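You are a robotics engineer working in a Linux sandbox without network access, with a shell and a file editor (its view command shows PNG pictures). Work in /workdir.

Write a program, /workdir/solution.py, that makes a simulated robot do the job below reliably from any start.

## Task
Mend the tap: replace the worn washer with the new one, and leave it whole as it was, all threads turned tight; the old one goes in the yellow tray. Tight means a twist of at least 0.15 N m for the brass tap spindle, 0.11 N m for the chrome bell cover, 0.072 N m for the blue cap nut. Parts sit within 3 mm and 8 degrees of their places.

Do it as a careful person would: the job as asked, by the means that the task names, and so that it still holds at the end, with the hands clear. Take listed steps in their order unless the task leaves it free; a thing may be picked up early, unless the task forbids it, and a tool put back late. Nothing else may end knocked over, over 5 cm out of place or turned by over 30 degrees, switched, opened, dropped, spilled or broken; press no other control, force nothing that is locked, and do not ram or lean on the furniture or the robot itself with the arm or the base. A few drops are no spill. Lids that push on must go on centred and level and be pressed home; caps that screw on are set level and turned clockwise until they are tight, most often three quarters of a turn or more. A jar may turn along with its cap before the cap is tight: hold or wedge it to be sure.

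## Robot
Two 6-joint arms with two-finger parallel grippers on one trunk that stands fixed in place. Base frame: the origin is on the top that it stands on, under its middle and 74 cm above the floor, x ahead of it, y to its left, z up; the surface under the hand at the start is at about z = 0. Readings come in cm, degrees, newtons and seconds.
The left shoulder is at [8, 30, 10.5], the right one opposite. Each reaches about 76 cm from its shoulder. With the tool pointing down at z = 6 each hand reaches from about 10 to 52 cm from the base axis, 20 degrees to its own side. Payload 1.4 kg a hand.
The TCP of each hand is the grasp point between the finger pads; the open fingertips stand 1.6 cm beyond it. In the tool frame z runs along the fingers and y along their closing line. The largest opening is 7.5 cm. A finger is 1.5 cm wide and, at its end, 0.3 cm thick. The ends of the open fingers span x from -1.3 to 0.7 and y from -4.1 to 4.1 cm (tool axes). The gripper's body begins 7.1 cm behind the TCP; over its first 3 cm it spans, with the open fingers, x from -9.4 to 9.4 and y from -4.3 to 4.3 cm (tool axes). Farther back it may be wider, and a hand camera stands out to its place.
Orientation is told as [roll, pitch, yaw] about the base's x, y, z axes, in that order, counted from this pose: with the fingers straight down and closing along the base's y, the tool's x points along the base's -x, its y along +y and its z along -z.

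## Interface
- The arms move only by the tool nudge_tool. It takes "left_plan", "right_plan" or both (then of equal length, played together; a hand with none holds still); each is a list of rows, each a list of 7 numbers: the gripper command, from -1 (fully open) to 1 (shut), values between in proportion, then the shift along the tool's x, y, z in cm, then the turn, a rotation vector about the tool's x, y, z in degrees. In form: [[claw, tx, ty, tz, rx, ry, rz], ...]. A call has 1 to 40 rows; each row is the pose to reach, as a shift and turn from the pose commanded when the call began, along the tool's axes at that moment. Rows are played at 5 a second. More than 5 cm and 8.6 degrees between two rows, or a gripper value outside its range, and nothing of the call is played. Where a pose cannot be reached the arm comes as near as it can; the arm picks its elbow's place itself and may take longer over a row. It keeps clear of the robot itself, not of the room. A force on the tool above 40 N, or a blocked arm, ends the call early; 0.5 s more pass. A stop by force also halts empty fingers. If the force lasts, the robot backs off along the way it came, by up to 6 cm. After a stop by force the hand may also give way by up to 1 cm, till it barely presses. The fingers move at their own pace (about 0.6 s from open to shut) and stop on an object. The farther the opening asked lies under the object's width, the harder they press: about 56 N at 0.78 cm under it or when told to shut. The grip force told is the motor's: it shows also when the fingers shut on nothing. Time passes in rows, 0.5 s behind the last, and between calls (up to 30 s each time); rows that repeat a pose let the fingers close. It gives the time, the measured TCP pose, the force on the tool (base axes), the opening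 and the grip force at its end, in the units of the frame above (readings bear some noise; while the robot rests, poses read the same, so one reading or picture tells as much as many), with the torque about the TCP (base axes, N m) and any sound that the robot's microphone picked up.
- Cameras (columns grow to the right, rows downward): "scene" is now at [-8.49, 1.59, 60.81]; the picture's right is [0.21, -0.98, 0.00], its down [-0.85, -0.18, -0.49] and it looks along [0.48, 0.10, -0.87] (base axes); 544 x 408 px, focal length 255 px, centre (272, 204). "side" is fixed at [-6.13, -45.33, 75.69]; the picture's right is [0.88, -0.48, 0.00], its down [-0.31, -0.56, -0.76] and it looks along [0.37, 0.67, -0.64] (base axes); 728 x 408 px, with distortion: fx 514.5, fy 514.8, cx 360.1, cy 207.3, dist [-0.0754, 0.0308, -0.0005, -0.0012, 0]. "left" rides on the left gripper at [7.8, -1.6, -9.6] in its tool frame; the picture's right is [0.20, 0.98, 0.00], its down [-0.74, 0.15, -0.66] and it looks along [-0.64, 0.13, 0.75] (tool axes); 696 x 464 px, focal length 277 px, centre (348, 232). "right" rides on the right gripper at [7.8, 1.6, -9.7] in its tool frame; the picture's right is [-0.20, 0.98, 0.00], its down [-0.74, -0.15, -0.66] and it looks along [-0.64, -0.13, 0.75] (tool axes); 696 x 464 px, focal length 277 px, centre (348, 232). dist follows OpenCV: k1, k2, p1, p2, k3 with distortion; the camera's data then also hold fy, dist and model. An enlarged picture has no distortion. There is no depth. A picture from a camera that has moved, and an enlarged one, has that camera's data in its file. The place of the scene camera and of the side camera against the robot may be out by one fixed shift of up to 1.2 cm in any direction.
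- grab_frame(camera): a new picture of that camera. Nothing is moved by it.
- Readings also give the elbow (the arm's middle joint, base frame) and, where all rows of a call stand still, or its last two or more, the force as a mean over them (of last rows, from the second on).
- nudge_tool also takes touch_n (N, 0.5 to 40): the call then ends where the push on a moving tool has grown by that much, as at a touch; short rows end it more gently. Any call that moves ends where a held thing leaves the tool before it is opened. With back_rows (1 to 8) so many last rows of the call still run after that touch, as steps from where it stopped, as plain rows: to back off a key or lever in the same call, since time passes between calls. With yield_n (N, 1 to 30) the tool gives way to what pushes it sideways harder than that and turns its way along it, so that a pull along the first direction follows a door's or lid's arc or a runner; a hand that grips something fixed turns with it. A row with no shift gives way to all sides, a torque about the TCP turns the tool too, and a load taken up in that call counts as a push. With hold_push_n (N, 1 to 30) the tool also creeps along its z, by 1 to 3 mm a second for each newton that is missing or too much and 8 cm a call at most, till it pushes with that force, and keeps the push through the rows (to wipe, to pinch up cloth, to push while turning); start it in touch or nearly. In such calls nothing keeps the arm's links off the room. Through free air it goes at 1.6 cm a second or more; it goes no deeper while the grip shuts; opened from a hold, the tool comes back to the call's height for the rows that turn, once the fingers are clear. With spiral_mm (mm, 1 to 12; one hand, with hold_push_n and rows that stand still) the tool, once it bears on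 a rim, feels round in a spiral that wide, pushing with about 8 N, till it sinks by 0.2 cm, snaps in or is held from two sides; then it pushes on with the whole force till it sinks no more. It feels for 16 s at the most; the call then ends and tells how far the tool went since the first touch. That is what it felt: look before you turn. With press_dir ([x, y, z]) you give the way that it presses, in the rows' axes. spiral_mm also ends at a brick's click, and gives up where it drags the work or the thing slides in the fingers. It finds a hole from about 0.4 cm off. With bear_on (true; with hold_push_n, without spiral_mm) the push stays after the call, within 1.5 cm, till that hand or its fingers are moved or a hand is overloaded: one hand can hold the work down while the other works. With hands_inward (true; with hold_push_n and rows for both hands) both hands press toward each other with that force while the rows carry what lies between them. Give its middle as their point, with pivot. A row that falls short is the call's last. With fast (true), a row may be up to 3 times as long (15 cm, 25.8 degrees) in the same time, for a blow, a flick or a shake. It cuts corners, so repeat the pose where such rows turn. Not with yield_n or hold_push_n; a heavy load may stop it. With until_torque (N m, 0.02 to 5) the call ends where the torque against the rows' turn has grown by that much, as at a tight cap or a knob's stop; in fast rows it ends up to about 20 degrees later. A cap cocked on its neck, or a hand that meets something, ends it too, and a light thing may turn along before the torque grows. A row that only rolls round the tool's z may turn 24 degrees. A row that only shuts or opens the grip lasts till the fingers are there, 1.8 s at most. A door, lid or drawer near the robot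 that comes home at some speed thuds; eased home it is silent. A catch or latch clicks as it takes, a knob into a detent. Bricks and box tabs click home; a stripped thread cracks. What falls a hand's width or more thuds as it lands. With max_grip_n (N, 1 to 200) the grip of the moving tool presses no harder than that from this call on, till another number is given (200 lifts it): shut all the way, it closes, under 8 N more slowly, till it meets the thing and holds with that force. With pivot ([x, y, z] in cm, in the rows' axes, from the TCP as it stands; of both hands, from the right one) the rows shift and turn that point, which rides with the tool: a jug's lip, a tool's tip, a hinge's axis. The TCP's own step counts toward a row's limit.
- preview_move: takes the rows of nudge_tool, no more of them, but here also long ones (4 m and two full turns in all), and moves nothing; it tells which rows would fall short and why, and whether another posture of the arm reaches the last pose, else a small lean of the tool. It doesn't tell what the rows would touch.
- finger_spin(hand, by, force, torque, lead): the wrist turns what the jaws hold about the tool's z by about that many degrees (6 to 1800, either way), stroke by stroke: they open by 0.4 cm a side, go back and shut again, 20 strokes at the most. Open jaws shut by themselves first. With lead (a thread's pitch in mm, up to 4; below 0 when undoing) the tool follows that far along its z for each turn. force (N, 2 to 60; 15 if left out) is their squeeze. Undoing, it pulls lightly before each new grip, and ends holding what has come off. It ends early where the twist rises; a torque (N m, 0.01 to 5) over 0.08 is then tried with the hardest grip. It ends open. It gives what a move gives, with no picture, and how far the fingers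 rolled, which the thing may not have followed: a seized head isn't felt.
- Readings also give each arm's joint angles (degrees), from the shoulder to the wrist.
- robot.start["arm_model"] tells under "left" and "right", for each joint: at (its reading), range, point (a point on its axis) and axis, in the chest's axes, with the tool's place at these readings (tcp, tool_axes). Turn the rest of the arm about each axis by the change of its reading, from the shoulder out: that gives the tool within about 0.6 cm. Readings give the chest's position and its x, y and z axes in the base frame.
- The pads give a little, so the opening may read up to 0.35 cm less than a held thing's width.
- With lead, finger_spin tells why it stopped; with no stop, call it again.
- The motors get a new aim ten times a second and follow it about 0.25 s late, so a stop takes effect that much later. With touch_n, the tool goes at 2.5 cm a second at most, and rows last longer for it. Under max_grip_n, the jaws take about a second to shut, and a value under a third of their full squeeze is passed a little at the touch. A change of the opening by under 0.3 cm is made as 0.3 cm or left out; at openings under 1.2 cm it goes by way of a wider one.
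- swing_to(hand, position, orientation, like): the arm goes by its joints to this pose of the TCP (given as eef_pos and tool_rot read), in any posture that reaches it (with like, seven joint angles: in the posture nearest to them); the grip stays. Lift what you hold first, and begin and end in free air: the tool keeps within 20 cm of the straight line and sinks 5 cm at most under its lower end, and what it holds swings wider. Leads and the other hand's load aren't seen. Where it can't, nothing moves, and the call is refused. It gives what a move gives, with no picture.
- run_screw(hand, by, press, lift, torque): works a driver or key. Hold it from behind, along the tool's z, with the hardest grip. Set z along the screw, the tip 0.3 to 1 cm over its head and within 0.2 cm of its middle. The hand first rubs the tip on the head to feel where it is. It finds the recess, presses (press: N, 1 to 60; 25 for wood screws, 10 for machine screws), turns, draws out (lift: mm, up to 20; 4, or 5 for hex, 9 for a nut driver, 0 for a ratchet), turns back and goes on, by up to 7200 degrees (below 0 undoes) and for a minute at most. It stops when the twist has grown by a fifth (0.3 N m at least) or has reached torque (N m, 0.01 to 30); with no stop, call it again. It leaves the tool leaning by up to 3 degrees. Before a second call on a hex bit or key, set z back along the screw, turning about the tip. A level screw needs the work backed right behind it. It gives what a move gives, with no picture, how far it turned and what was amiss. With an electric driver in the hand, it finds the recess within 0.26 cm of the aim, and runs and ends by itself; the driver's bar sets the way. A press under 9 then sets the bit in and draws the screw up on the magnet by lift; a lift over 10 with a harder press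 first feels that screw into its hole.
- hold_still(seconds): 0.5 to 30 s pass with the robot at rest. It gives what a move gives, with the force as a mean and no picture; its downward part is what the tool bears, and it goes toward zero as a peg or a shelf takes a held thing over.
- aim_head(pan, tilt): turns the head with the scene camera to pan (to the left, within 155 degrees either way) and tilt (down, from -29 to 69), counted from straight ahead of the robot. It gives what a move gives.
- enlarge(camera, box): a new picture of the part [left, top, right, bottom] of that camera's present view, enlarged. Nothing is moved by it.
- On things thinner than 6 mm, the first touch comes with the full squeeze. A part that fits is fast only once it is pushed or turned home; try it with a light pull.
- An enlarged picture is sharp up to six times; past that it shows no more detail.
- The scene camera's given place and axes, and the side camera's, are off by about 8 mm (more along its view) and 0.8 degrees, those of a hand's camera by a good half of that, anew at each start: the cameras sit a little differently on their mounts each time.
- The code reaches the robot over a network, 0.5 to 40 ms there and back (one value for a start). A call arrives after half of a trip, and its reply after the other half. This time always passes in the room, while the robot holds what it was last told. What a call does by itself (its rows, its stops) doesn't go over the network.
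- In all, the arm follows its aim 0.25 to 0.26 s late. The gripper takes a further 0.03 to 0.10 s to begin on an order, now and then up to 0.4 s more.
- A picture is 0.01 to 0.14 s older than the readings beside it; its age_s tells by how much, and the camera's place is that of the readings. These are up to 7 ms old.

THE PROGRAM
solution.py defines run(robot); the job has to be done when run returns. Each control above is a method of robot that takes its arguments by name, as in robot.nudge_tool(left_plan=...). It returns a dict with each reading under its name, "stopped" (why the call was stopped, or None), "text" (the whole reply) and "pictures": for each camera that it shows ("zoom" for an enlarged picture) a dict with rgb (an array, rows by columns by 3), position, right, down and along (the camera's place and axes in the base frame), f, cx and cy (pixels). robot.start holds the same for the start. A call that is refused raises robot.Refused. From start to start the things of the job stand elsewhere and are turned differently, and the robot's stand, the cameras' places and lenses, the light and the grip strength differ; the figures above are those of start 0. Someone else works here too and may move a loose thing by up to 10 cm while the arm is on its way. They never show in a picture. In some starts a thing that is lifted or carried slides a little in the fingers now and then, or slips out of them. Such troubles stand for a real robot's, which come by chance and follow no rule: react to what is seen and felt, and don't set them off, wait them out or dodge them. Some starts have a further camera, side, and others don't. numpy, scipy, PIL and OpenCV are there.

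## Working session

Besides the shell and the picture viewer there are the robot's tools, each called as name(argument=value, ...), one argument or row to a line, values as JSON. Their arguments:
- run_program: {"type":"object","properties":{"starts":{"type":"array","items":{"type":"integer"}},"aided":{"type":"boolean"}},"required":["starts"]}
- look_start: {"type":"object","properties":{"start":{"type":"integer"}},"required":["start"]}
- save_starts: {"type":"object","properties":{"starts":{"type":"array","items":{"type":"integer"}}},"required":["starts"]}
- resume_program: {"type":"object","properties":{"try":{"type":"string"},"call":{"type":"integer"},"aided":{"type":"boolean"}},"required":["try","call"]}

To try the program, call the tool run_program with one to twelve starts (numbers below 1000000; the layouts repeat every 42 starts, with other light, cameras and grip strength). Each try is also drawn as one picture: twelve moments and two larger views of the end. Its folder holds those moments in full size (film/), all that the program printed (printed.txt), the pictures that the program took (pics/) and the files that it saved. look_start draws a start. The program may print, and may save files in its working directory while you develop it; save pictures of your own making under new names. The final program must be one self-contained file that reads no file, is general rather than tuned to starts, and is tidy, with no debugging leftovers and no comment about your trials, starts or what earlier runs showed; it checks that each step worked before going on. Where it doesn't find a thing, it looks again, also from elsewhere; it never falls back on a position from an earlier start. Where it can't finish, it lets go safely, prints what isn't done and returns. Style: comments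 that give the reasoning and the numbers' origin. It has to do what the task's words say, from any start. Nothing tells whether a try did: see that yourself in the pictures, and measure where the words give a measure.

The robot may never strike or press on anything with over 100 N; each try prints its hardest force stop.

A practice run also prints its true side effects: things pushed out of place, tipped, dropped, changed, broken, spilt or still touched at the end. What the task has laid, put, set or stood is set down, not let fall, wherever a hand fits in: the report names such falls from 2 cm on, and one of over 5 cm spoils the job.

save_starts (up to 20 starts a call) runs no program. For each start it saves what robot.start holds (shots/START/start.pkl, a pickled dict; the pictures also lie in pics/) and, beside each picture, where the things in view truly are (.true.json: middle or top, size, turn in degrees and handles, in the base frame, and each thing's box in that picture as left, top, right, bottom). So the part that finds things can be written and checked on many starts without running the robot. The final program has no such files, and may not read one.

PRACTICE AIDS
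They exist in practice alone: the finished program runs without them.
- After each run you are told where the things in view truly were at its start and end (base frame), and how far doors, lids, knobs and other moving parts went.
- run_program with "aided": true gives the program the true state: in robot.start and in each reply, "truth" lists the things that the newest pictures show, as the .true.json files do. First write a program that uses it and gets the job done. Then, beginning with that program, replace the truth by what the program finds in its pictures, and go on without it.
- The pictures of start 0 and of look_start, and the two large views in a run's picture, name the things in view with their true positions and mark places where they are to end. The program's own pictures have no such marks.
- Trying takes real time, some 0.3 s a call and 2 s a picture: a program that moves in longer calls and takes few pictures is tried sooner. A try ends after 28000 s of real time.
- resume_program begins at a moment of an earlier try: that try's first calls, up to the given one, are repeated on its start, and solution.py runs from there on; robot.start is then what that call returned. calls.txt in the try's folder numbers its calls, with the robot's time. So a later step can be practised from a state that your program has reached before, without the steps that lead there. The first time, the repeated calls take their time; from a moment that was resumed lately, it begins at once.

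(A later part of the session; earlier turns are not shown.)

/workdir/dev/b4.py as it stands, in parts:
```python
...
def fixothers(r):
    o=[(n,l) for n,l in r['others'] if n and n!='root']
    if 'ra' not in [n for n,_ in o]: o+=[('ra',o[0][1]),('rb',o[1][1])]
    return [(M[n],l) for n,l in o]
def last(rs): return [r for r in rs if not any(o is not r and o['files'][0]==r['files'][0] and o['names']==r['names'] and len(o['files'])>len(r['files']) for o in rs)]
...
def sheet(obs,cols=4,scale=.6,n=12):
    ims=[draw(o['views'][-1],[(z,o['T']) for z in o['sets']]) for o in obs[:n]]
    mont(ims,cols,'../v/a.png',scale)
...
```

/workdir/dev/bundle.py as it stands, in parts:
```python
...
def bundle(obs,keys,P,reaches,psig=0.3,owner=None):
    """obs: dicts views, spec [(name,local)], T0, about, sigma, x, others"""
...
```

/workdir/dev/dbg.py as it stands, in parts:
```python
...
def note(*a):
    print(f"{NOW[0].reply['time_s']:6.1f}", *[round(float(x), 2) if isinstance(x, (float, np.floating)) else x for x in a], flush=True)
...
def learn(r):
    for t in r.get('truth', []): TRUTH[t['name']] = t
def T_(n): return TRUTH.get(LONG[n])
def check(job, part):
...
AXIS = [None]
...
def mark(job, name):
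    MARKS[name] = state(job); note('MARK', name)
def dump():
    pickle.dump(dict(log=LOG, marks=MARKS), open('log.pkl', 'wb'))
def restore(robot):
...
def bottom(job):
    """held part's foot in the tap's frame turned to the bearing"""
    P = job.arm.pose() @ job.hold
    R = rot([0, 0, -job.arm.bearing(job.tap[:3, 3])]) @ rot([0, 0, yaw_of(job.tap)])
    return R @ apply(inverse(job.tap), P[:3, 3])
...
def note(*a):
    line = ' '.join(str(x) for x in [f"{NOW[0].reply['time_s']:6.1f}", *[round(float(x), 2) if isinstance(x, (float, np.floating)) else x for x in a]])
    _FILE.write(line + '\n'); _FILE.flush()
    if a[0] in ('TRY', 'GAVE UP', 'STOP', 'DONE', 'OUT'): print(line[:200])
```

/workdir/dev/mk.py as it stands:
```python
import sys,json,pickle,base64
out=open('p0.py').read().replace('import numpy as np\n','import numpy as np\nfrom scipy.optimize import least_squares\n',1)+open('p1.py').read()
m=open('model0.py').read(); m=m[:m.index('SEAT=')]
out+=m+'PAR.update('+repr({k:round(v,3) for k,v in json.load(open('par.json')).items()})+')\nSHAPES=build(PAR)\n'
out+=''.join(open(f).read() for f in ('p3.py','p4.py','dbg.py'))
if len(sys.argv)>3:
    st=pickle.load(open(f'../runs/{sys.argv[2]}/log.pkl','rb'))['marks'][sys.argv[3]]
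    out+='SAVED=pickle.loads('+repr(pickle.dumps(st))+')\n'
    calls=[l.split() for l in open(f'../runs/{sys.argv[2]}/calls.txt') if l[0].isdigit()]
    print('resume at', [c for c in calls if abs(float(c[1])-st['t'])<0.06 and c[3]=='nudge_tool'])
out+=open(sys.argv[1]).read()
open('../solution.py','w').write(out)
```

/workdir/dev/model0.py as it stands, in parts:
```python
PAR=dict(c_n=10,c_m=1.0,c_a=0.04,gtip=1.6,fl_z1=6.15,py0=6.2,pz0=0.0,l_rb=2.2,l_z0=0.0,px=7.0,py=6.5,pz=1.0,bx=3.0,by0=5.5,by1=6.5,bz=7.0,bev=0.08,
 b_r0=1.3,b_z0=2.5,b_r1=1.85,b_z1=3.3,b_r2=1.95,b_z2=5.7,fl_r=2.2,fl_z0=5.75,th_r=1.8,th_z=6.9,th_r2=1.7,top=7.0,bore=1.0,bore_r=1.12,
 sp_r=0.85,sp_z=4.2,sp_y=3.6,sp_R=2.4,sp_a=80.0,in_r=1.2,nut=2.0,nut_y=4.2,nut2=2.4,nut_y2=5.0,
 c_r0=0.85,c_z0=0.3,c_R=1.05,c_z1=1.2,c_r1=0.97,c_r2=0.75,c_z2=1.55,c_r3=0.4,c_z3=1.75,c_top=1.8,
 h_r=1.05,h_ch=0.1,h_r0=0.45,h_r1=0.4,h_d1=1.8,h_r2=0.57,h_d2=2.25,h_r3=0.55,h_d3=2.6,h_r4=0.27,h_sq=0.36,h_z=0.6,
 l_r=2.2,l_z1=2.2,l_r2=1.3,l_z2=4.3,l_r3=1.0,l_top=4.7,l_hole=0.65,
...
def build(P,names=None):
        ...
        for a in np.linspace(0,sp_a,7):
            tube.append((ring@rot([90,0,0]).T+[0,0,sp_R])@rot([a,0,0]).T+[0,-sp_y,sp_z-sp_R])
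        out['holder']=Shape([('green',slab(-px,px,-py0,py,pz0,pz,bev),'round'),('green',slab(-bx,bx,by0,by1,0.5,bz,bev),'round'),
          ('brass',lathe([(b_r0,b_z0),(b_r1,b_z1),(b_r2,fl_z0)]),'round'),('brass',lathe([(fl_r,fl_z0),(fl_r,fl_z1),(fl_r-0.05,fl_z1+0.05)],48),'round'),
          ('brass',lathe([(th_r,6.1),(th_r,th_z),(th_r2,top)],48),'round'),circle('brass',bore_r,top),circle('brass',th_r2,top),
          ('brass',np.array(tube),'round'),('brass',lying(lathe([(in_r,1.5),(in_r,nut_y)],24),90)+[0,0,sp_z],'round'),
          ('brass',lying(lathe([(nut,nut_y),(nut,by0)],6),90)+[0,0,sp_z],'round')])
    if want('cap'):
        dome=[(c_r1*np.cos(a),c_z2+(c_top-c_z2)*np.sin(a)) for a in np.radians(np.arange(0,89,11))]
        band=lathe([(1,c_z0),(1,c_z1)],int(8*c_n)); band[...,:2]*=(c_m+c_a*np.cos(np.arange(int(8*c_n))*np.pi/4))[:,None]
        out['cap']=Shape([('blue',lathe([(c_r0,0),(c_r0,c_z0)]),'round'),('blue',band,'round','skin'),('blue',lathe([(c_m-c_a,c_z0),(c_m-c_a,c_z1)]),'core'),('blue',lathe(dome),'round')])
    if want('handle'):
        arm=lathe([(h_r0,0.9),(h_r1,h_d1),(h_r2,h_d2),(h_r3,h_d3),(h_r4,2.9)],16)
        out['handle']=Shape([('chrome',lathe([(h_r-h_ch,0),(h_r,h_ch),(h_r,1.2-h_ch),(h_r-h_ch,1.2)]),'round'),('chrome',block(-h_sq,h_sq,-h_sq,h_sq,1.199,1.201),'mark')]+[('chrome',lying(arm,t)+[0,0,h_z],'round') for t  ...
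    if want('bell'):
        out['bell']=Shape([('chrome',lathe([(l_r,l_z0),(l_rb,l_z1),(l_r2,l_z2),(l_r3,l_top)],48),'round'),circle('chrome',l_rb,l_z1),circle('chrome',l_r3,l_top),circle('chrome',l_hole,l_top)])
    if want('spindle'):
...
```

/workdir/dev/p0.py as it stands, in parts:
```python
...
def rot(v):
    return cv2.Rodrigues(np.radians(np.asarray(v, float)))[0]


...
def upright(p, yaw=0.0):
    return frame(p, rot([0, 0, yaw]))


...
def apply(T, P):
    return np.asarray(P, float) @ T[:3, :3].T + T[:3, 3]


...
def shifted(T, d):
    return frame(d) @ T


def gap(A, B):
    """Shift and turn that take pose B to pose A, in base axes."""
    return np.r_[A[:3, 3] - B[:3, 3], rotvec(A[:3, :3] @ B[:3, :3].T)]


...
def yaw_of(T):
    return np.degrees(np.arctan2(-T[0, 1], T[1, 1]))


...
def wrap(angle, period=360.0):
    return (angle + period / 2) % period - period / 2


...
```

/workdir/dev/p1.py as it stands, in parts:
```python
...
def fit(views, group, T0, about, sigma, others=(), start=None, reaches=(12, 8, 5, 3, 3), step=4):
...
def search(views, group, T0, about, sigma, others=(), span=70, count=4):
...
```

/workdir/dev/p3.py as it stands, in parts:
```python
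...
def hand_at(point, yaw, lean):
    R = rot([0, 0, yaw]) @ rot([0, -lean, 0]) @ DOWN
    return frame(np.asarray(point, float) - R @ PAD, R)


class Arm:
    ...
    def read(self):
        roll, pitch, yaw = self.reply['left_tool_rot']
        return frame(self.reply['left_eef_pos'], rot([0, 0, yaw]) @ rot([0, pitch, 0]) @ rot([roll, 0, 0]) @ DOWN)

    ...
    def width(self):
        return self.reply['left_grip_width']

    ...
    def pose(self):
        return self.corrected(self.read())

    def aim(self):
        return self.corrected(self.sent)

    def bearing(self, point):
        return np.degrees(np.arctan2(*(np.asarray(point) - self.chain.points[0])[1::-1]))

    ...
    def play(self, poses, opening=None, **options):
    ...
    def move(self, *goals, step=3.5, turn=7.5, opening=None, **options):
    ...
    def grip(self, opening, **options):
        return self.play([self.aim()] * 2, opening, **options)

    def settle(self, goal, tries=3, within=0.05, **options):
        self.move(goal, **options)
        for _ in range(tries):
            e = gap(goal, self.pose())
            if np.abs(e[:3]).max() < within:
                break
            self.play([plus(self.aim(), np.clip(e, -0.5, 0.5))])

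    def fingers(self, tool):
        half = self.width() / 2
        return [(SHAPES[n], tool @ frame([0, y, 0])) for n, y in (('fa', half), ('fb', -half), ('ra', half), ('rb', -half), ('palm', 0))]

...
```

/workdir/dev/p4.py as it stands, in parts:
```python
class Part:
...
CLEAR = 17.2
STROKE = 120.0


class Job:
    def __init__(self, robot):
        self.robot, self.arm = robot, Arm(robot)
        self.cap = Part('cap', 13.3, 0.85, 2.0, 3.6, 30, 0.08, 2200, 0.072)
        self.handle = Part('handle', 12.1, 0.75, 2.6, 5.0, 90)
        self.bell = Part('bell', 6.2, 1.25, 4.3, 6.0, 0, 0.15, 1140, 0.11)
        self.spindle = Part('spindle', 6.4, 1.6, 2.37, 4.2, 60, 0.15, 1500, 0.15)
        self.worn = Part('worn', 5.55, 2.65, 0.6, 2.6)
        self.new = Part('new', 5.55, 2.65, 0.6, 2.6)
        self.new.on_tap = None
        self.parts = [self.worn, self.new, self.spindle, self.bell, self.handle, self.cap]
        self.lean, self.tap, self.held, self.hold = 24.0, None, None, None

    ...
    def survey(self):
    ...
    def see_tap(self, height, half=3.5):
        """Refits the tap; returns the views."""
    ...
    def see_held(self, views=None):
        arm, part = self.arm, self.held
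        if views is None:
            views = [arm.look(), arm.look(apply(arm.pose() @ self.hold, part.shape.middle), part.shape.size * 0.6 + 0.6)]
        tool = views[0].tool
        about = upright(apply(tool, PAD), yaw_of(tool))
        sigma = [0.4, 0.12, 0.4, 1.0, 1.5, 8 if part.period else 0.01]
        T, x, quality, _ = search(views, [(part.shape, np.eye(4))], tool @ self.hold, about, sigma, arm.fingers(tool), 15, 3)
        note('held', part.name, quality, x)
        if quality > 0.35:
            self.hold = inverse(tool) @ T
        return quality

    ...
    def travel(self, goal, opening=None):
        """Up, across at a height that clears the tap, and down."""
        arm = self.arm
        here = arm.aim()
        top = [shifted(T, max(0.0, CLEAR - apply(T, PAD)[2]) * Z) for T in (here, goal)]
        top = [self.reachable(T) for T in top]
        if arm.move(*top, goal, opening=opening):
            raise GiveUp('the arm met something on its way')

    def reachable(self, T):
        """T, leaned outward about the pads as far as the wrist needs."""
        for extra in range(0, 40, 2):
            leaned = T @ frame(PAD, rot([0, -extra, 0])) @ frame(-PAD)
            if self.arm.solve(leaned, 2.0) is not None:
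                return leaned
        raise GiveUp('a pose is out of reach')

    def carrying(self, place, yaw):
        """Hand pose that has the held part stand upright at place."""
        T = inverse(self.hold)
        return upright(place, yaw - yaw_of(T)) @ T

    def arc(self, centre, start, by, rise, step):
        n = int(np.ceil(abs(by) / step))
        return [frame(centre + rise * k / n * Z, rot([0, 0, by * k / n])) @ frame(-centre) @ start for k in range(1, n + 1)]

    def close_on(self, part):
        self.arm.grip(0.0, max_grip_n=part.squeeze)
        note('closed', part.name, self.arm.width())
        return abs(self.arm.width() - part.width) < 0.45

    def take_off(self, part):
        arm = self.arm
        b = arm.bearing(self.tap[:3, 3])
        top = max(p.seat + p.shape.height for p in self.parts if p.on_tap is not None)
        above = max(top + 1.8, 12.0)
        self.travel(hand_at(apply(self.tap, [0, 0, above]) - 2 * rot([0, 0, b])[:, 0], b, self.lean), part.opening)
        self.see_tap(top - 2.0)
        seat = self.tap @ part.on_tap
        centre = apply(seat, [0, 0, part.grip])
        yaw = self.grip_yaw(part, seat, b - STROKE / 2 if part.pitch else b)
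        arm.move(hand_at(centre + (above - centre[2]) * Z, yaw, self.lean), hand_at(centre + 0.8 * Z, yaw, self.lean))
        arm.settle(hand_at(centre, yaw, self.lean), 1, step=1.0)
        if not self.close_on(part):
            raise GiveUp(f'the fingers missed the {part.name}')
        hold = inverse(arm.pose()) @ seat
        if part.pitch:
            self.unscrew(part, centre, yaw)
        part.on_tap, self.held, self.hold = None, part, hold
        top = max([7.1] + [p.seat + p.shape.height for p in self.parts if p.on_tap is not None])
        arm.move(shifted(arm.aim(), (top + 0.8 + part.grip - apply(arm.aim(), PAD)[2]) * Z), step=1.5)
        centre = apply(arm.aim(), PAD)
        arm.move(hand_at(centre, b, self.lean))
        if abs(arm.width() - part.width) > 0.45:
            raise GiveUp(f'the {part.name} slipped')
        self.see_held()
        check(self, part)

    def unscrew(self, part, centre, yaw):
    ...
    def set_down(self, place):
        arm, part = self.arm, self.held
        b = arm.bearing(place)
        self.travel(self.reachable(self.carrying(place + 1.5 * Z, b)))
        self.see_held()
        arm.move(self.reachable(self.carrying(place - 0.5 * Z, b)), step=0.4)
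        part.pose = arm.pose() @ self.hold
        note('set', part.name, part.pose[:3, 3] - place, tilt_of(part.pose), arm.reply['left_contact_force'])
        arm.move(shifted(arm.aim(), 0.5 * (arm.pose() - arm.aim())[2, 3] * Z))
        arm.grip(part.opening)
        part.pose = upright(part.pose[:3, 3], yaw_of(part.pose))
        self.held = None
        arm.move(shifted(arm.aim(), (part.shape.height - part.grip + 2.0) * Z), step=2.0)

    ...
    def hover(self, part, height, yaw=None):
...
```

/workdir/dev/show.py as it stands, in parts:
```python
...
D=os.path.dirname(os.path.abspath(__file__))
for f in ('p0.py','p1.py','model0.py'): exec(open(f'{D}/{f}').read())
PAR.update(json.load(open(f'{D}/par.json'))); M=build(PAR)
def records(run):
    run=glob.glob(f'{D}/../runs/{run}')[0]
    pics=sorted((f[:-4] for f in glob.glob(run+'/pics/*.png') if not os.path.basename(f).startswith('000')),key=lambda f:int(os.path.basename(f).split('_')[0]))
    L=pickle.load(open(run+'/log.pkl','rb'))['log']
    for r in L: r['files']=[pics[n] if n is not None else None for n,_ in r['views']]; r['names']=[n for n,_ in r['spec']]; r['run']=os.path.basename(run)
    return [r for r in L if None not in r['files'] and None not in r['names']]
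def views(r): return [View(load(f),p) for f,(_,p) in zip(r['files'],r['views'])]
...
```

View /workdir/v/a.png

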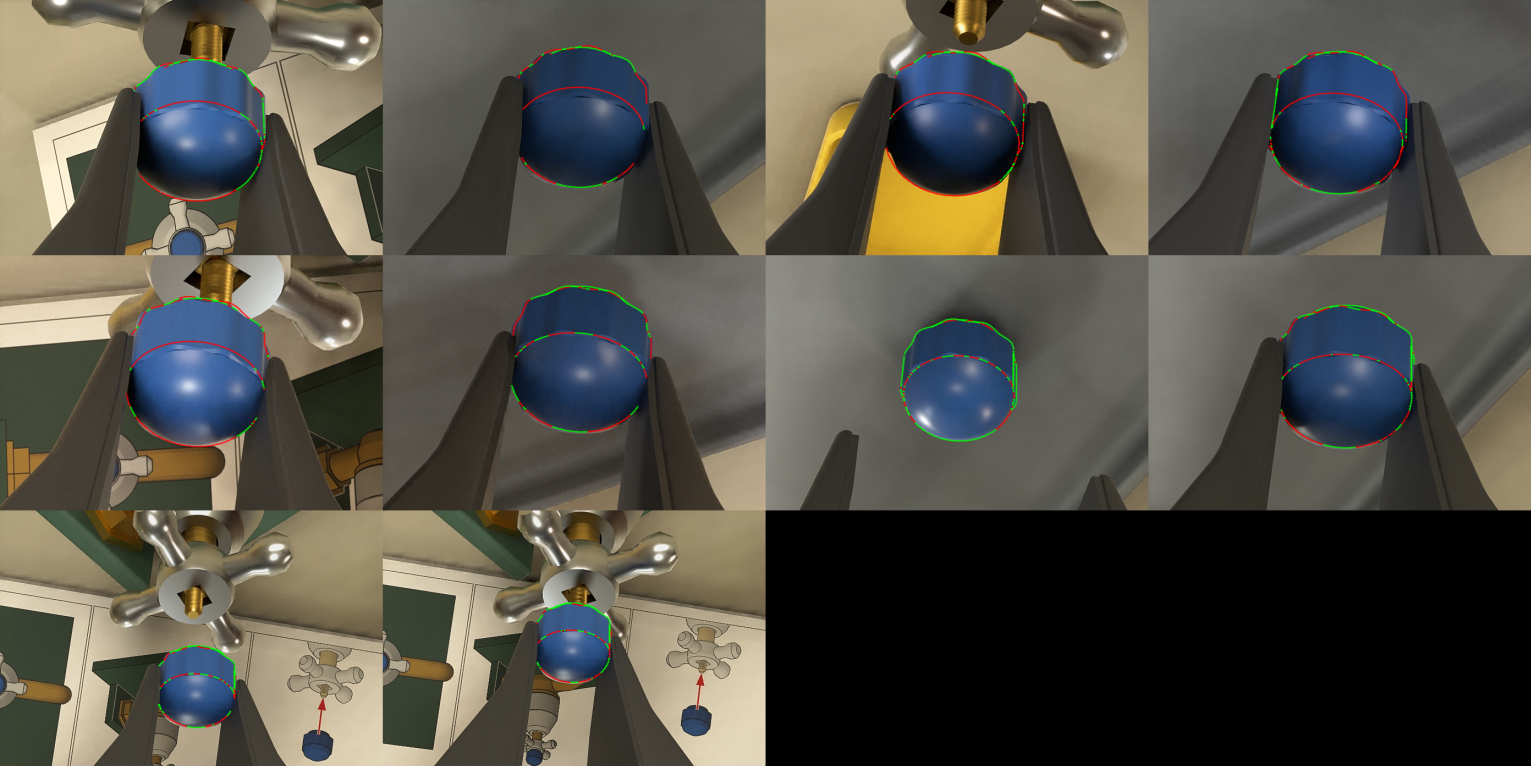

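```bash
cd /workdir/dev; python3 - <<'EOF'
s=open('model0.py').read()
i=s.index("        dome=[(c_r1"); j=s.index("\n",i)
s=s[:i]+"        dome=[(c_r1,c_z1),(c_d1,c_z1+0.15),(c_d2,c_z1+0.3),(0.65,c_e1),(0.5,c_e2),(0.3,c_e3),(0.05,c_top)]"+s[j:]
s=s.replace("PAR=dict(","PAR=dict(c_d1=0.93,c_d2=0.83,c_e1=1.6,c_e2=1.68,c_e3=1.75,")
open('model0.py','w').write(s)
EOF
cat > b5.py <<'EOF'
from b4 import *
import sys
rs=[r for run in ('013_start4','013_start9','013_start11','022_start4') for r in last(records(run)) if r['names']==['cap'] and len(r['files'])>1]
P=dict(PAR,c_n=10,c_top=1.79,c_z0=0.2,c_z1=1.12,c_r0=0.83,c_r1=0.98,c_a=0.04)
for rnd in range(2):
    Mn=build(P,['cap']); qs=[]; obs=[]
    for r in rs:
        vs=views(r); sg=np.array(r['sigma'],float); sg[3:5]=2.0; sg[5]=6; ot=fixothers(r); best=None
        for k in range(4):
            T0=upright(apply(r['T'],[0,0,.85])-.85*Z,yaw_of(r['T'])+k*9)
            f=fit(vs,[(Mn['cap'],np.eye(4))],T0,r['about'],sg,ot,None,(20,14,10,6,4,3))
            if best is None or f[2]>best[0][2]: best=(f,T0)
        qs.append(best[0][2]); obs.append(dict(r=r,views=vs,spec=r['spec'],T0=best[1],about=r['about'],sigma=sg,others=ot,x=best[0][1]))
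    print(np.array(qs),np.mean(qs))
    P=bundle(obs,'c_r0 c_z0 c_z1 c_r1 c_d1 c_d2 c_e1 c_e2 c_e3 c_top c_a'.split(),P,(14,10,8,6,5,4,4,3),psig=0.1)
for o in obs: print(o['x'],round(o['q'],2))
sheet(obs,4,.55,12); json.dump(P,open('par2.json','w'))
EOF
time python3 b5.py | grep -v reach
```

```text
[0.47 0.45 0.49 0.53 0.56 0.47 0.57 0.49 0.58 0.57] 0.5179695436585365
c_r0=0.77(0.01) c_z0=0.24(0.01) c_z1=1.09(0.01) c_r1=1.00(0.01) c_d1=0.93(0.01) c_d2=0.85(0.01) c_e1=1.52(0.02) c_e2=1.63(0.01) c_e3=1.75(0.10) c_top=1.79(0.10) c_a=0.03(0.00)
[0.48 0.42 0.39 0.64 0.53 0.68 0.78 0.62 0.64 0.61] 0.57951981202916
c_r0=0.77(0.01) c_z0=0.25(0.01) c_z1=1.08(0.01) c_r1=1.03(0.01) c_d1=0.93(0.01) c_d2=0.86(0.01) c_e1=1.52(0.02) c_e2=1.63(0.01) c_e3=1.75(0.10) c_top=1.79(0.10) c_a=0.03(0.00)
[-0.19 -0.03  0.12 -0.64 -0.69 10.38] 0.52
[-0.13 -0.02  0.07 -0.24  0.38  1.64] 0.42
[-0.01  0.01 -0.05  0.59 -0.81 -5.67] 0.41
[-0.34 -0.03  0.24 -0.16 -0.69 -5.84] 0.61
[ -0.23  -0.03   0.15   1.08   0.55 -10.38] 0.57
[ -0.24  -0.04   0.17   0.08  -0.18 -11.36] 0.63
[-0.19 -0.1   0.19  0.43 -0.55  1.4 ] 0.75
[-0.19 -0.03  0.16  0.96  0.3  -4.94] 0.64
[-0.27 -0.04  0.23  0.78 -0.06 -3.75] 0.65
[-0.28 -0.04  0.25  0.36 -0.15 -2.77] 0.65
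real	0m5.615s
user	0m5.692s
sys	0m0.096s
```

View /workdir/v/a.png

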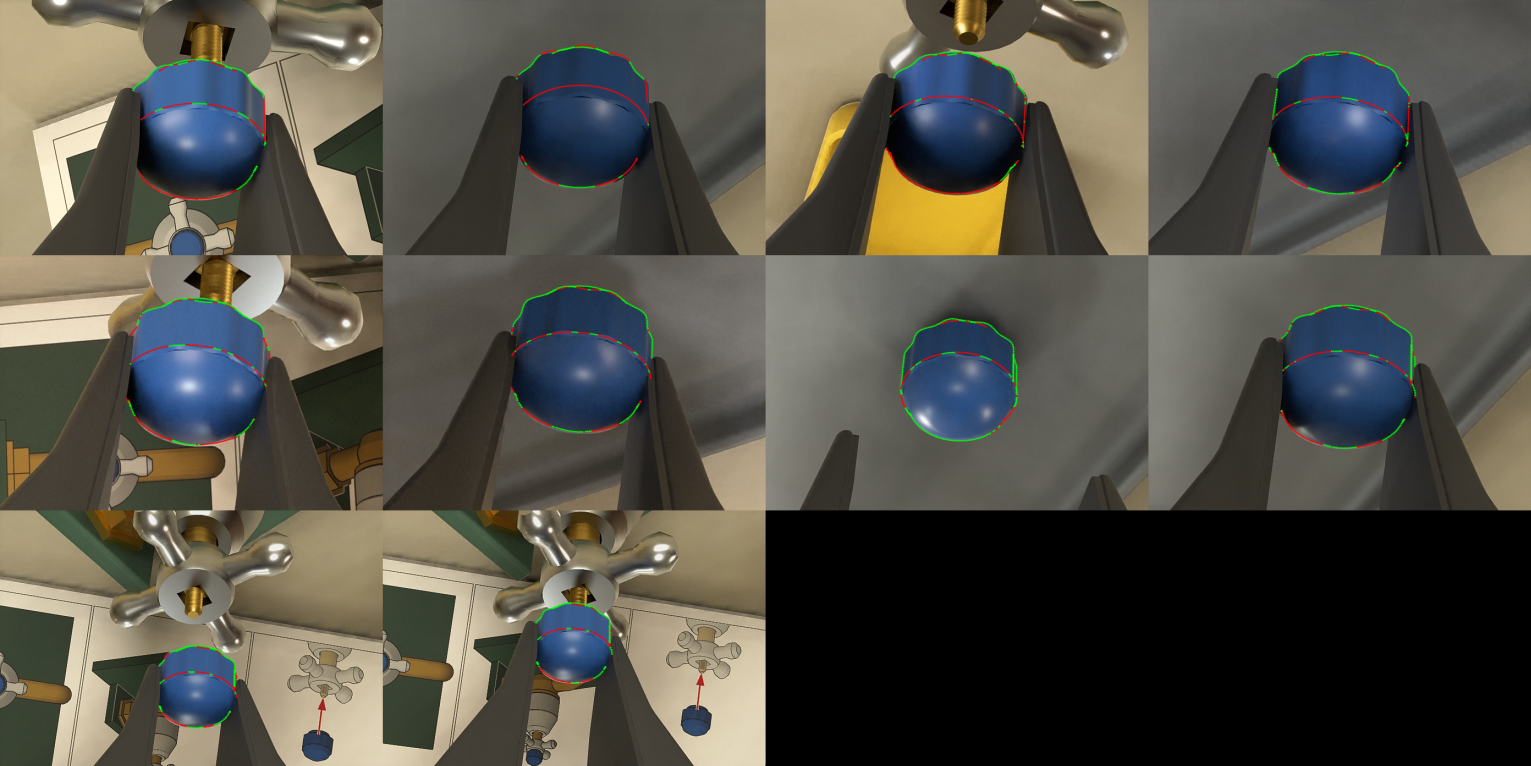

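```bash
cd /workdir/dev; cp par2.json par.json; python3 - <<'EOF'
s=open('p4.py').read()
s=s.replace("Part('cap', 13.3, 0.85, 2.0, 3.6, 30,","Part('cap', 13.3, 0.75, 2.0, 3.6, 36,")
s=s.replace("""        T, x, quality, _ = search(views, [(part.shape, np.eye(4))], tool @ self.hold, about, sigma, arm.fingers(tool), 15, 3)
""","""        T, x, quality, _ = max((search(views, [(part.shape, np.eye(4))], tool @ self.hold @ upright([0, 0, 0], turn), about, sigma, arm.fingers(tool), 15, 3)
                                for turn in ((0, 12, -12) if part is self.cap else (0,))), key=lambda f: f[2])
""")
open('p4.py','w').write(s)
EOF
cat > r7.py <<'EOF'
def run(robot):
    job = restore(robot); arm = job.arm
    try:
        b = arm.bearing(job.tap[:3, 3]); part = job.cap
        axes = rot([0, 0, b])
        job.hover(part, 14.4, b + 40)
        for out, side in [(0, 0), (.15, 0), (-.15, 0), (.3, 0), (-.3, 0), (0, .15), (0, -.15), (0, .3), (0, -.3), (0, 0)]:
            aside = axes @ [out, side, 0]
            goal = lambda: job.carrying(apply(job.tap, [0, 0, 14.35]) + aside, b + 40)
            arm.settle(goal()); job.see_held(job.see_tap(14.3, 2.5)); arm.settle(goal())
            before = bottom(job)
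            arm.move(shifted(arm.aim(), -1.0 * Z), step=0.3); down = bottom(job); check(job, part)
            centre = apply(arm.aim() @ job.hold, [0, 0, part.grip])
            rows = job.arc(centre, arm.aim(), -100, 0, 8)
            arm.play(rows + rows[-1:]); turned = bottom(job); check(job, part)
            z = arm.pose()[2, 3]
            arm.move(shifted(rows[-1], (z - rows[-1][2, 3] + 0.7) * Z))
            pull = arm.pose()[2, 3] - z
            note('TRY', out, side, before, down, turned, 'pull', pull, arm.width()); check(job, part)
            mark(job, f'cap {out} {side}')
            rows = job.arc(apply(arm.aim() @ job.hold, [0, 0, part.grip]), arm.aim(), 122, 0, 8)
            arm.play(rows + rows[-1:])
            note('TRY', '   back', arm.pose()[2, 3] - z, arm.reply['left_moment'])
            if arm.pose()[2, 3] - z < 0.3: return
            arm.move(shifted(arm.aim(), 0.5 * Z))
    except GiveUp as e:
        note('GAVE UP', e)
    finally:
        dump()
EOF
python3 mk.py r7.py 022_start4 'hover cap'
```

```text
resume at [['589', '720.7', 's', 'nudge_tool']]
```

resume_program(
  try="runs/022_start4",
  call=589,
  aided=true,
)

```text
start 4: the program ran to its end; ended at 897 s after 186 calls; force stops 0; side effects: canilla nut is still touched; picture: runs/023_start4/film.png
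truly, at the start (base frame, cm): tap in its holder middle [36.2, 3.8, 3.6], turned -130.0 degrees; new washer middle [26.4, 30.1, 2.2], turned -78.0 degrees; chrome cross handle middle [36.3, 3.7, 12.7], turned -130.0 degrees; chrome bell cover middle [36.3, 3.7, 8.6], turned -130.0 degrees; blue cap nut middle [36.3, 3.7, 14.2], turned -130.0 degrees; canilla scrap top [30.8, -16.0, 0.4], turned -54.0 degrees; grey parts tray middle [32.2, 36.5, 0.9], turned -78.0 degrees; yellow tray middle [30.8, -16.0, 0.9], turned -54.0 degrees; tap leaflet middle [58.5, 9.5, 13.3], turned -90.0 degrees
truly, at the end (base frame, cm): tap in its holder middle [36.3, 3.8, 3.6], turned -130.0 degrees; chrome cross handle middle [36.4, 3.7, 12.7], turned -54.0 degrees; brass tap spindle middle [36.4, 3.7, 10.2], turned -145.0 degrees; chrome bell cover middle [36.4, 3.7, 8.6], turned -32.0 degrees; blue cap nut middle [36.6, 3.7, 15.8], turned -3.0 degrees; worn washer middle [30.9, -15.5, 2.1], turned -150.0 degrees; canilla scrap top [30.8, -16.0, 0.4], turned -54.0 degrees; yellow tray middle [30.8, -16.0, 0.9], turned -54.0 degrees; tap leaflet middle [58.5, 9.5, 13.3], turned -90.0 degrees; grey parts tray middle [32.2, 36.6, 0.9], turned -78.0 degrees
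 739.8 TRY 0 0 [ 0.1   0.01 14.47] [ 0.   -0.07 13.9 ] [ 0.05 -0.14 13.87] pull 0.07 1.88
 743.7 TRY    back 0.62 [-0.02, -0.03, -0.06]
 757.3 TRY 0.15 0 [ 0.17  0.06 14.3 ] [-0.17 -0.05 13.85] [-0.08  0.02 13.82] pull 0.05 1.88
 761.2 TRY    back 0.65 [-0.04, 0.02, 0.0]
 775.0 TRY -0.15 0 [-0.21 -0.03 14.34] [-0.13  0.02 13.93] [-0.09  0.01 13.88] pull 0.08 1.88
 778.9 TRY    back 0.67 [0.0, -0.02, -0.03]
 790.3 TRY 0.3 0 [ 0.31 -0.02 14.33] [ 0.37 -0.   14.11] [ 0.14 -0.3  14.11] pull 0.72 1.88
 794.3 TRY    back 0.69 [-0.03, 0.0, -0.05]
 807.9 TRY -0.3 0 [-0.32  0.03 14.36] [-0.23  0.05 14.16] [-0.07 -0.13 14.13] pull 0.66 1.88
 811.8 TRY    back 0.67 [-0.01, 0.0, -0.02]
 825.4 TRY 0 0.15 [ 0.05  0.15 14.38] [-0.02  0.12 14.13] [ 0.41 -0.24 14.12] pull 0.48 1.88
 829.3 TRY    back 0.75 [0.01, 0.01, -0.02]
 843.1 TRY 0 -0.15 [-0.   -0.16 14.22] [-0.19 -0.26 13.88] [-0.08 -0.01 13.83] pull 0.08 1.88
 847.1 TRY    back 0.74 [-0.05, 0.01, -0.07]
 859.2 TRY 0 0.3 [-0.    0.25 14.32] [ 0.09  0.25 14.11] [ 0.17 -0.17 14.11] pull 0.46 1.88
 863.1 TRY    back 0.71 [-0.03, -0.01, -0.04]
 875.9 TRY 0 -0.3 [-0.   -0.35 14.34] [-0.02 -0.3  14.14] [-0.43 -0.05 14.13] pull 0.64 1.89
 879.9 TRY    back 0.66 [0.02, 0.03, -0.01]
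 892.0 TRY 0 0 [ 0.05 -0.01 14.3 ] [-0.24 -0.18 13.95] [-0.1  -0.02 13.91] pull 0.09 1.89
 895.9 TRY    back 0.47 [-0.06, 0.06, -0.06]
```

```bash
cd /workdir; grep "CHECK\|GAVE" runs/023_start4/out.txt | cut -c1-110
```

```text
 725.4    CHECK cap mine [ 0.05 -0.05 15.35] tilt 0.06 yaw 113.34 true [ 0.15  0.13 15.2 ] tilt 0 yaw 113.0 ho
 729.0    CHECK cap mine [-0.01  0.11 15.25] tilt 0.17 yaw 114.39 true [ 0.   0.  15.1] tilt 1 yaw 113.0 holde
 735.5    CHECK cap mine [-0.02 -0.08 14.8 ] tilt 0.32 yaw 114.56 true [ 0.   0.  14.7] tilt 0 yaw 107.0 holde
 738.8    CHECK cap mine [ 0.02 -0.13 14.77] tilt 1.24 yaw 14.83 true [ 0.   0.  14.6] tilt 0 yaw 7.0 holder [
 739.8    CHECK cap mine [ 0.01 -0.08 14.84] tilt 0.85 yaw 14.51 true [ 0.   0.  14.6] tilt 0 yaw 6.0 holder [
 753.0    CHECK cap mine [-0.19 -0.04 14.75] tilt 0.38 yaw 105.7 true [ 0.   0.  14.7] tilt 0 yaw 104.0 holder
 756.3    CHECK cap mine [-0.11  0.04 14.72] tilt 0.69 yaw 7.04 true [ 0.   0.  14.6] tilt 0 yaw 6.0 holder [3
 757.3    CHECK cap mine [-0.11  0.09 14.77] tilt 0.75 yaw 6.21 true [ 0.   0.  14.6] tilt 0 yaw 5.0 holder [3
 770.7    CHECK cap mine [-0.16  0.   14.83] tilt 0.44 yaw 105.79 true [ 0.   0.  14.7] tilt 0 yaw 104.0 holde
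 774.0    CHECK cap mine [-0.12  0.   14.77] tilt 1.29 yaw 6.78 true [ 0.   0.  14.6] tilt 0 yaw 6.0 holder [3
 775.0    CHECK cap mine [-0.12  0.   14.85] tilt 0.79 yaw 6.43 true [ 0.   0.  14.6] tilt 0 yaw 6.0 holder [3
 786.0    CHECK cap mine [ 0.33 -0.   15.  ] tilt 0.91 yaw 104.57 true [ 0.42 -0.02 14.9 ] tilt 0 yaw 105.0 ho
 789.4    CHECK cap mine [ 0.11 -0.3  15.01] tilt 0.73 yaw 5.07 true [ 0.12 -0.43 14.9 ] tilt 1 yaw 6.0 holder
 790.3    CHECK cap mine [ 0.37 -0.16 15.73] tilt 0.25 yaw 4.68 true [ 0.48 -0.37 15.5 ] tilt 1 yaw 5.0 holder
 803.6    CHECK cap mine [-0.26  0.08 15.05] tilt 1.34 yaw 103.41 true [-0.28  0.15 14.9 ] tilt 1 yaw 105.0 ho
 806.9    CHECK cap mine [-0.11 -0.08 15.02] tilt 2.44 yaw 3.63 true [ 0.   0.  14.9] tilt 1 yaw 5.0 holder [3
 807.9    CHECK cap mine [-0.4  -0.06 15.69] tilt 1.56 yaw 3.42 true [-0.35  0.09 15.5 ] tilt 1 yaw 5.0 holder
 821.1    CHECK cap mine [-0.07  0.11 15.03] tilt 1.16 yaw 104.36 true [ 0.02  0.42 14.9 ] tilt 1 yaw 105.0 ho
 824.4    CHECK cap mine [ 0.35 -0.24 15.01] tilt 2.33 yaw 4.53 true [ 0.42 -0.16 14.9 ] tilt 2 yaw 5.0 holder
 825.4    CHECK cap mine [-0.13 -0.2  15.5 ] tilt 0.79 yaw 4.5 true [-0.08 -0.21 15.3 ] tilt 1 yaw 5.0 holder 
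 838.8    CHECK cap mine [-0.23 -0.2  14.77] tilt 0.32 yaw 105.73 true [ 0.07  0.07 14.7 ] tilt 0 yaw 102.0 ho
 842.1    CHECK cap mine [-0.13  0.05 14.72] tilt 0.92 yaw 6.33 true [ 0.07  0.07 14.6 ] tilt 0 yaw 4.0 holder
 843.1    CHECK cap mine [-0.13  0.05 14.8 ] tilt 0.57 yaw 6.25 true [ 0.07  0.07 14.6 ] tilt 0 yaw 4.0 holder
 854.9    CHECK cap mine [ 0.04  0.25 15.  ] tilt 1.01 yaw 104.27 true [ 0.16  0.42 14.9 ] tilt 1 yaw 104.0 ho
 858.3    CHECK cap mine [ 0.12 -0.17 15.01] tilt 1.7 yaw 4.43 true [ 0.21 -0.08 14.9 ] tilt 2 yaw 4.0 holder 
 859.2    CHECK cap mine [-0.02  0.03 15.46] tilt 0.71 yaw 4.33 true [ 0.14 -0.01 15.3 ] tilt 1 yaw 4.0 holder
 871.6    CHECK cap mine [-0.09 -0.31 15.04] tilt 0.62 yaw 105.85 true [ 0.13 -0.29 14.9 ] tilt 1 yaw 105.0 ho
 875.0    CHECK cap mine [-0.5  -0.07 15.02] tilt 1.16 yaw 6.35 true [-0.36 -0.06 14.9 ] tilt 1 yaw 6.0 holder
 875.9    CHECK cap mine [-0.18 -0.06 15.65] tilt 0.67 yaw 6.31 true [-0.07 -0.07 15.4 ] tilt 0 yaw 6.0 holder
 887.7    CHECK cap mine [-0.27 -0.17 14.84] tilt 0.47 yaw 105.64 true [ 0.07  0.07 14.7 ] tilt 0 yaw 105.0 ho
 891.0    CHECK cap mine [-0.15 -0.01 14.8 ] tilt 0.93 yaw 6.71 true [ 0.07  0.07 14.6 ] tilt 0 yaw 6.0 holder
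 892.0    CHECK cap mine [-0.14  0.02 14.89] tilt 0.64 yaw 6.42 true [ 0.07  0.07 14.6 ] tilt 0 yaw 6.0 holder
```

```bash
cd /workdir/dev; python3 - <<'EOF'
s=open('p4.py').read()
s=s.replace("""        if part.pitch:
            self.unscrew(part, centre, yaw)
""","""        if part.pitch:
            if PROBE: probe(self, part, centre, yaw)
            self.unscrew(part, centre, yaw)
""")
s=s.replace("STROKE = 120.0","STROKE = 120.0\nPROBE = False")
# reach: lean further where needed
s=s.replace("""        if arm.move(*top, goal, opening=opening):""","""        if arm.move(*top, self.reachable(goal), opening=opening):""")
s=s.replace("""        arm.move(shifted(arm.aim(), (part.shape.height - part.grip + 2.0) * Z), step=2.0)""","""        arm.move(self.reachable(shifted(arm.aim(), (part.shape.height - part.grip + 2.0) * Z)), step=2.0)""")
s=s.replace("""arm.move(hand_at(centre + (above - centre[2]) * Z, yaw, self.lean), hand_at""","""arm.move(self.reachable(hand_at(centre + (above - centre[2]) * Z, yaw, self.lean)), hand_at""")
open('p4.py','w').write(s)
EOF
cat > r8.py <<'EOF'
PROBE = True
def probe(job, part, centre, yaw):
    arm = job.arm
    arm.grip(part.opening - 0.4)
    rows = job.arc(centre, arm.aim(), STROKE, 0, 8)
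    arm.play(rows + rows[-1:])
    arm.grip(0.0, max_grip_n=200)
    w = arm.width(); first = None; peak = 0
    for T in job.arc(centre, arm.aim(), -STROKE, 0, 2.5):
        s = arm.play([T, T])
        learn(job.robot.grab_frame(camera='left')); COUNT[0] += 1
        true = T_(part.name)['yaw']; first = true if first is None else first
        other = {k: v for k, v in arm.reply.items() if 'sound' in k or 'heard' in k}
        m = arm.reply['left_moment'][2]; peak = max(peak, m)
        note('probe', part.name, 'hand', round(yaw_of(arm.pose()) - yaw - 120, 1), 'lag', gap(arm.pose(), arm.aim())[5], 'M', m, 'w', arm.width(), arm.reply['left_grasp_force'], 'true', wrap(true - first), T_('tap')['yaw'], other, 'CRACK' if 'crack' in arm.reply['text'] else '')
        if s or 'crack' in arm.reply['text'] or abs(arm.width() - w) > 0.15 or m > 1.3: break
    note('OUT', part.name, 'peak', peak, 'turned', wrap(true - first), 'crack' in arm.reply['text'])
    print(arm.reply['text'][-200:] if 'crack' in arm.reply['text'] else '')
    arm.grip(part.opening - 0.4)
    n = 12
    arm.move(hand_at(centre, yaw + 60, job.lean), hand_at(centre, yaw, job.lean), turn=3)
    job.close_on(part)
def run(robot):
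    job = Job(robot); NOW[0] = job.arm; learn(robot.start); arm = job.arm
    AXIS[0] = np.array([*T_('cap')['centre'][:2], 0])
    job.tap = upright(AXIS[0], T_('tap')['yaw'])
    try:
        job.survey()
        tray = upright([*T_('tray')['centre'][:2], 0.5], T_('tray')['yaw'])
        spots = dict(cap=[-6.5, -8.5], handle=[-1, -2.5], bell=[6, 2.5], spindle=[1, 8])
        for part in (job.cap, job.handle, job.bell, job.spindle):
            job.take_off(part); mark(job, 'off ' + part.name)
            job.set_down(apply(tray, [*spots[part.name], 0])); check(job, part)
    except GiveUp as e:
        note('GAVE UP', e)
    finally:
        dump()
EOF
python3 mk.py r8.py
```

```text
(no output)
```

run_program(
  starts=[13,16,26,34],
  aided=true,
)

```text
start 13: the program ran to its end; ended at 222 s after 157 calls; force stops 0; side effects: canilla nut is still touched; picture: runs/024_start13/film.png
truly, at the start (base frame, cm): tap in its holder middle [38.8, 8.1, 3.6], turned -155.0 degrees; new washer middle [44.3, 30.1, 2.2], turned -133.0 degrees; chrome cross handle middle [38.9, 7.9, 12.7], turned -155.0 degrees; chrome bell cover middle [38.9, 7.9, 8.6], turned -155.0 degrees; blue cap nut middle [38.9, 7.9, 14.2], turned -155.0 degrees; canilla scrap top [23.8, -8.8, 0.4], turned -141.0 degrees; grey parts tray middle [52.9, 29.0, 0.9], turned -133.0 degrees; tap leaflet middle [54.4, -6.4, 13.3], turned -133.0 degrees; yellow tray middle [23.8, -8.8, 0.9], turned -141.0 degrees
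truly, at the end (base frame, cm): tap in its holder middle [38.8, 8.1, 3.6], turned -155.0 degrees; new washer middle [44.3, 30.1, 2.2], turned -133.0 degrees; chrome cross handle middle [39.0, 7.9, 13.3], turned -56.0 degrees; brass tap spindle middle [38.9, 7.9, 10.8], turned -61.0 degrees; chrome bell cover middle [38.9, 7.9, 8.6], turned 21.0 degrees; blue cap nut middle [39.0, 7.9, 14.9], turned -172.0 degrees; canilla scrap top [23.8, -8.8, 0.4], turned -141.0 degrees; tap leaflet middle [54.4, -6.4, 13.3], turned -133.0 degrees; yellow tray middle [23.8, -8.8, 0.9], turned -141.0 degrees; grey parts tray middle [52.9, 29.0, 0.9], turned -133.0 degrees
  55.1 OUT cap peak 0.49 turned -56.0 False

 221.6 GAVE UP the cap does not come off

start 16: the program crashed; ended at 88 s after 122 calls; force stops 0; side effects: none; picture: runs/024_start16/film.png
truly, at the start (base frame, cm): tap in its holder middle [38.8, 10.4, 3.6], turned -49.0 degrees; new washer middle [30.1, 29.2, 2.2], turned -94.0 degrees; chrome cross handle middle [38.9, 10.5, 12.7], turned -49.0 degrees; chrome bell cover middle [38.9, 10.5, 8.6], turned -49.0 degrees; blue cap nut middle [38.9, 10.5, 14.2], turned -49.0 degrees; canilla scrap top [35.3, -7.0, 0.4], turned -91.0 degrees; grey parts tray middle [37.5, 33.7, 0.9], turned -94.0 degrees; yellow tray middle [35.3, -7.0, 0.9], turned -91.0 degrees; tap leaflet middle [63.5, 9.5, 13.3], turned -90.0 degrees
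truly, at the end (base frame, cm): tap in its holder middle [39.0, 11.3, 3.6], turned -59.0 degrees; new washer middle [30.1, 29.2, 2.2], turned -94.0 degrees; chrome cross handle middle [39.1, 11.4, 12.7], turned -61.0 degrees; brass tap spindle middle [39.1, 11.4, 10.2], turned -59.0 degrees; chrome bell cover middle [39.1, 11.4, 8.6], turned -59.0 degrees; blue cap nut middle [39.1, 11.4, 14.2], turned -160.0 degrees; canilla scrap top [35.3, -7.0, 0.4], turned -91.0 degrees; yellow tray middle [35.3, -7.0, 0.9], turned -91.0 degrees; tap leaflet middle [63.5, 9.5, 13.3], turned -90.0 degrees; grey parts tray middle [37.5, 33.7, 0.9], turned -94.0 degrees
  74.4 OUT cap peak 0.8 turned -110.0 False

  88.3 STOP stopped in row 4 (left hand): the held thing left the tool; the commanded pose is now the measured one
Traceback (most recent call last):
  File "solution.py", line 950, in run
    job.take_off(part); mark(job, 'off ' + part.name)
    ~~~~~~~~~~~~^^^^^^
  File "solution.py", line 690, in take_off
    self.unscrew(part, centre, yaw)
    ~~~~~~~~~~~~^^^^^^^^^^^^^^^^^^^
  File "solution.py", line 717, in unscrew
    arm.play(rows + rows[-1:] * 3, [part.opening - 0.4] * (len(rows) + 1) + [0.0] * 2, fast=True)
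    ~~~~~~~~^^^^^^^^^^^^^^^^^^^^^^^^^^^^^^^^^^^^^^^^^^^^^^^^^^^^^^^^^^^^^^^^^^^^^^^^^^^^^^^^^^^^^
  File "solution.py", line 458, in play
    self.reply = self.robot.nudge_tool(left_plan=rows, **options)
                 ~~~~~~~~~~~~~~~~~~~~~^^^^^^^^^^^^^^^^^^^^^^^^^^^
Refused: row 1 steps farther than a row can; nothing moved

start 26: the program ran to its end; ended at 224 s after 161 calls; force stops 0; side effects: canilla nut is still touched; picture: runs/024_start26/film.png
truly, at the start (base frame, cm): tap in its holder middle [35.9, 3.2, 3.6], turned -145.0 degrees; new washer middle [30.7, 28.4, 2.2], turned -85.0 degrees; chrome cross handle middle [36.0, 3.1, 12.7], turned -145.0 degrees; chrome bell cover middle [36.0, 3.1, 8.6], turned -145.0 degrees; blue cap nut middle [36.0, 3.1, 14.2], turned -145.0 degrees; canilla scrap top [36.3, -21.4, 0.4], turned -107.0 degrees; grey parts tray middle [37.3, 33.9, 0.9], turned -85.0 degrees; yellow tray middle [36.3, -21.4, 0.9], turned -107.0 degrees; tap leaflet middle [63.5, 9.5, 13.3], turned -90.0 degrees
truly, at the end (base frame, cm): tap in its holder middle [35.9, 3.2, 3.6], turned -145.0 degrees; new washer middle [30.7, 28.4, 2.2], turned -85.0 degrees; chrome cross handle middle [36.0, 3.1, 13.3], turned 109.0 degrees; brass tap spindle middle [36.0, 3.1, 10.8], turned 116.0 degrees; chrome bell cover middle [36.0, 3.1, 8.6], turned -43.0 degrees; blue cap nut middle [36.0, 3.1, 15.1], turned -13.0 degrees; canilla scrap top [36.3, -21.4, 0.4], turned -107.0 degrees; yellow tray middle [36.3, -21.4, 0.9], turned -107.0 degrees; tap leaflet middle [63.5, 9.5, 13.3], turned -90.0 degrees; grey parts tray middle [37.3, 33.9, 0.9], turned -85.0 degrees
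  56.0 OUT cap peak 0.56 turned -60.0 False

 224.5 GAVE UP the cap does not come off

start 34: the program ran to its end; ended at 242 s after 194 calls; force stops 0; side effects: canilla nut is still touched; picture: runs/024_start34/film.png
truly, at the start (base frame, cm): tap in its holder middle [24.4, 7.1, 3.6], turned -17.0 degrees; new washer middle [21.7, 38.5, 2.2], turned -86.0 degrees; chrome cross handle middle [24.4, 7.2, 12.7], turned -17.0 degrees; chrome bell cover middle [24.4, 7.2, 8.6], turned -17.0 degrees; blue cap nut middle [24.4, 7.2, 14.2], turned -17.0 degrees; canilla scrap top [32.4, -15.6, 0.4], turned -87.0 degrees; yellow tray middle [32.4, -15.6, 0.9], turned -87.0 degrees; tap leaflet middle [53.6, 14.6, 13.3], turned -90.0 degrees; grey parts tray middle [28.3, 44.0, 0.9], turned -86.0 degrees
truly, at the end (base frame, cm): tap in its holder middle [24.3, 7.7, 3.6], turned -25.0 degrees; new washer middle [21.7, 38.5, 2.2], turned -86.0 degrees; chrome cross handle middle [24.5, 7.9, 13.3], turned 146.0 degrees; brass tap spindle middle [24.4, 7.9, 10.8], turned 147.0 degrees; chrome bell cover middle [24.4, 7.9, 8.6], turned 117.0 degrees; blue cap nut middle [24.6, 7.9, 14.8], turned 54.0 degrees; canilla scrap top [32.4, -15.6, 0.4], turned -87.0 degrees; yellow tray middle [32.4, -15.6, 0.9], turned -87.0 degrees; tap leaflet middle [53.6, 14.6, 13.3], turned -90.0 degrees; grey parts tray middle [28.3, 44.0, 0.9], turned -86.0 degrees
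  71.5 OUT cap peak 0.76 turned -103.0 False

 242.4 GAVE UP the cap does not come off
```

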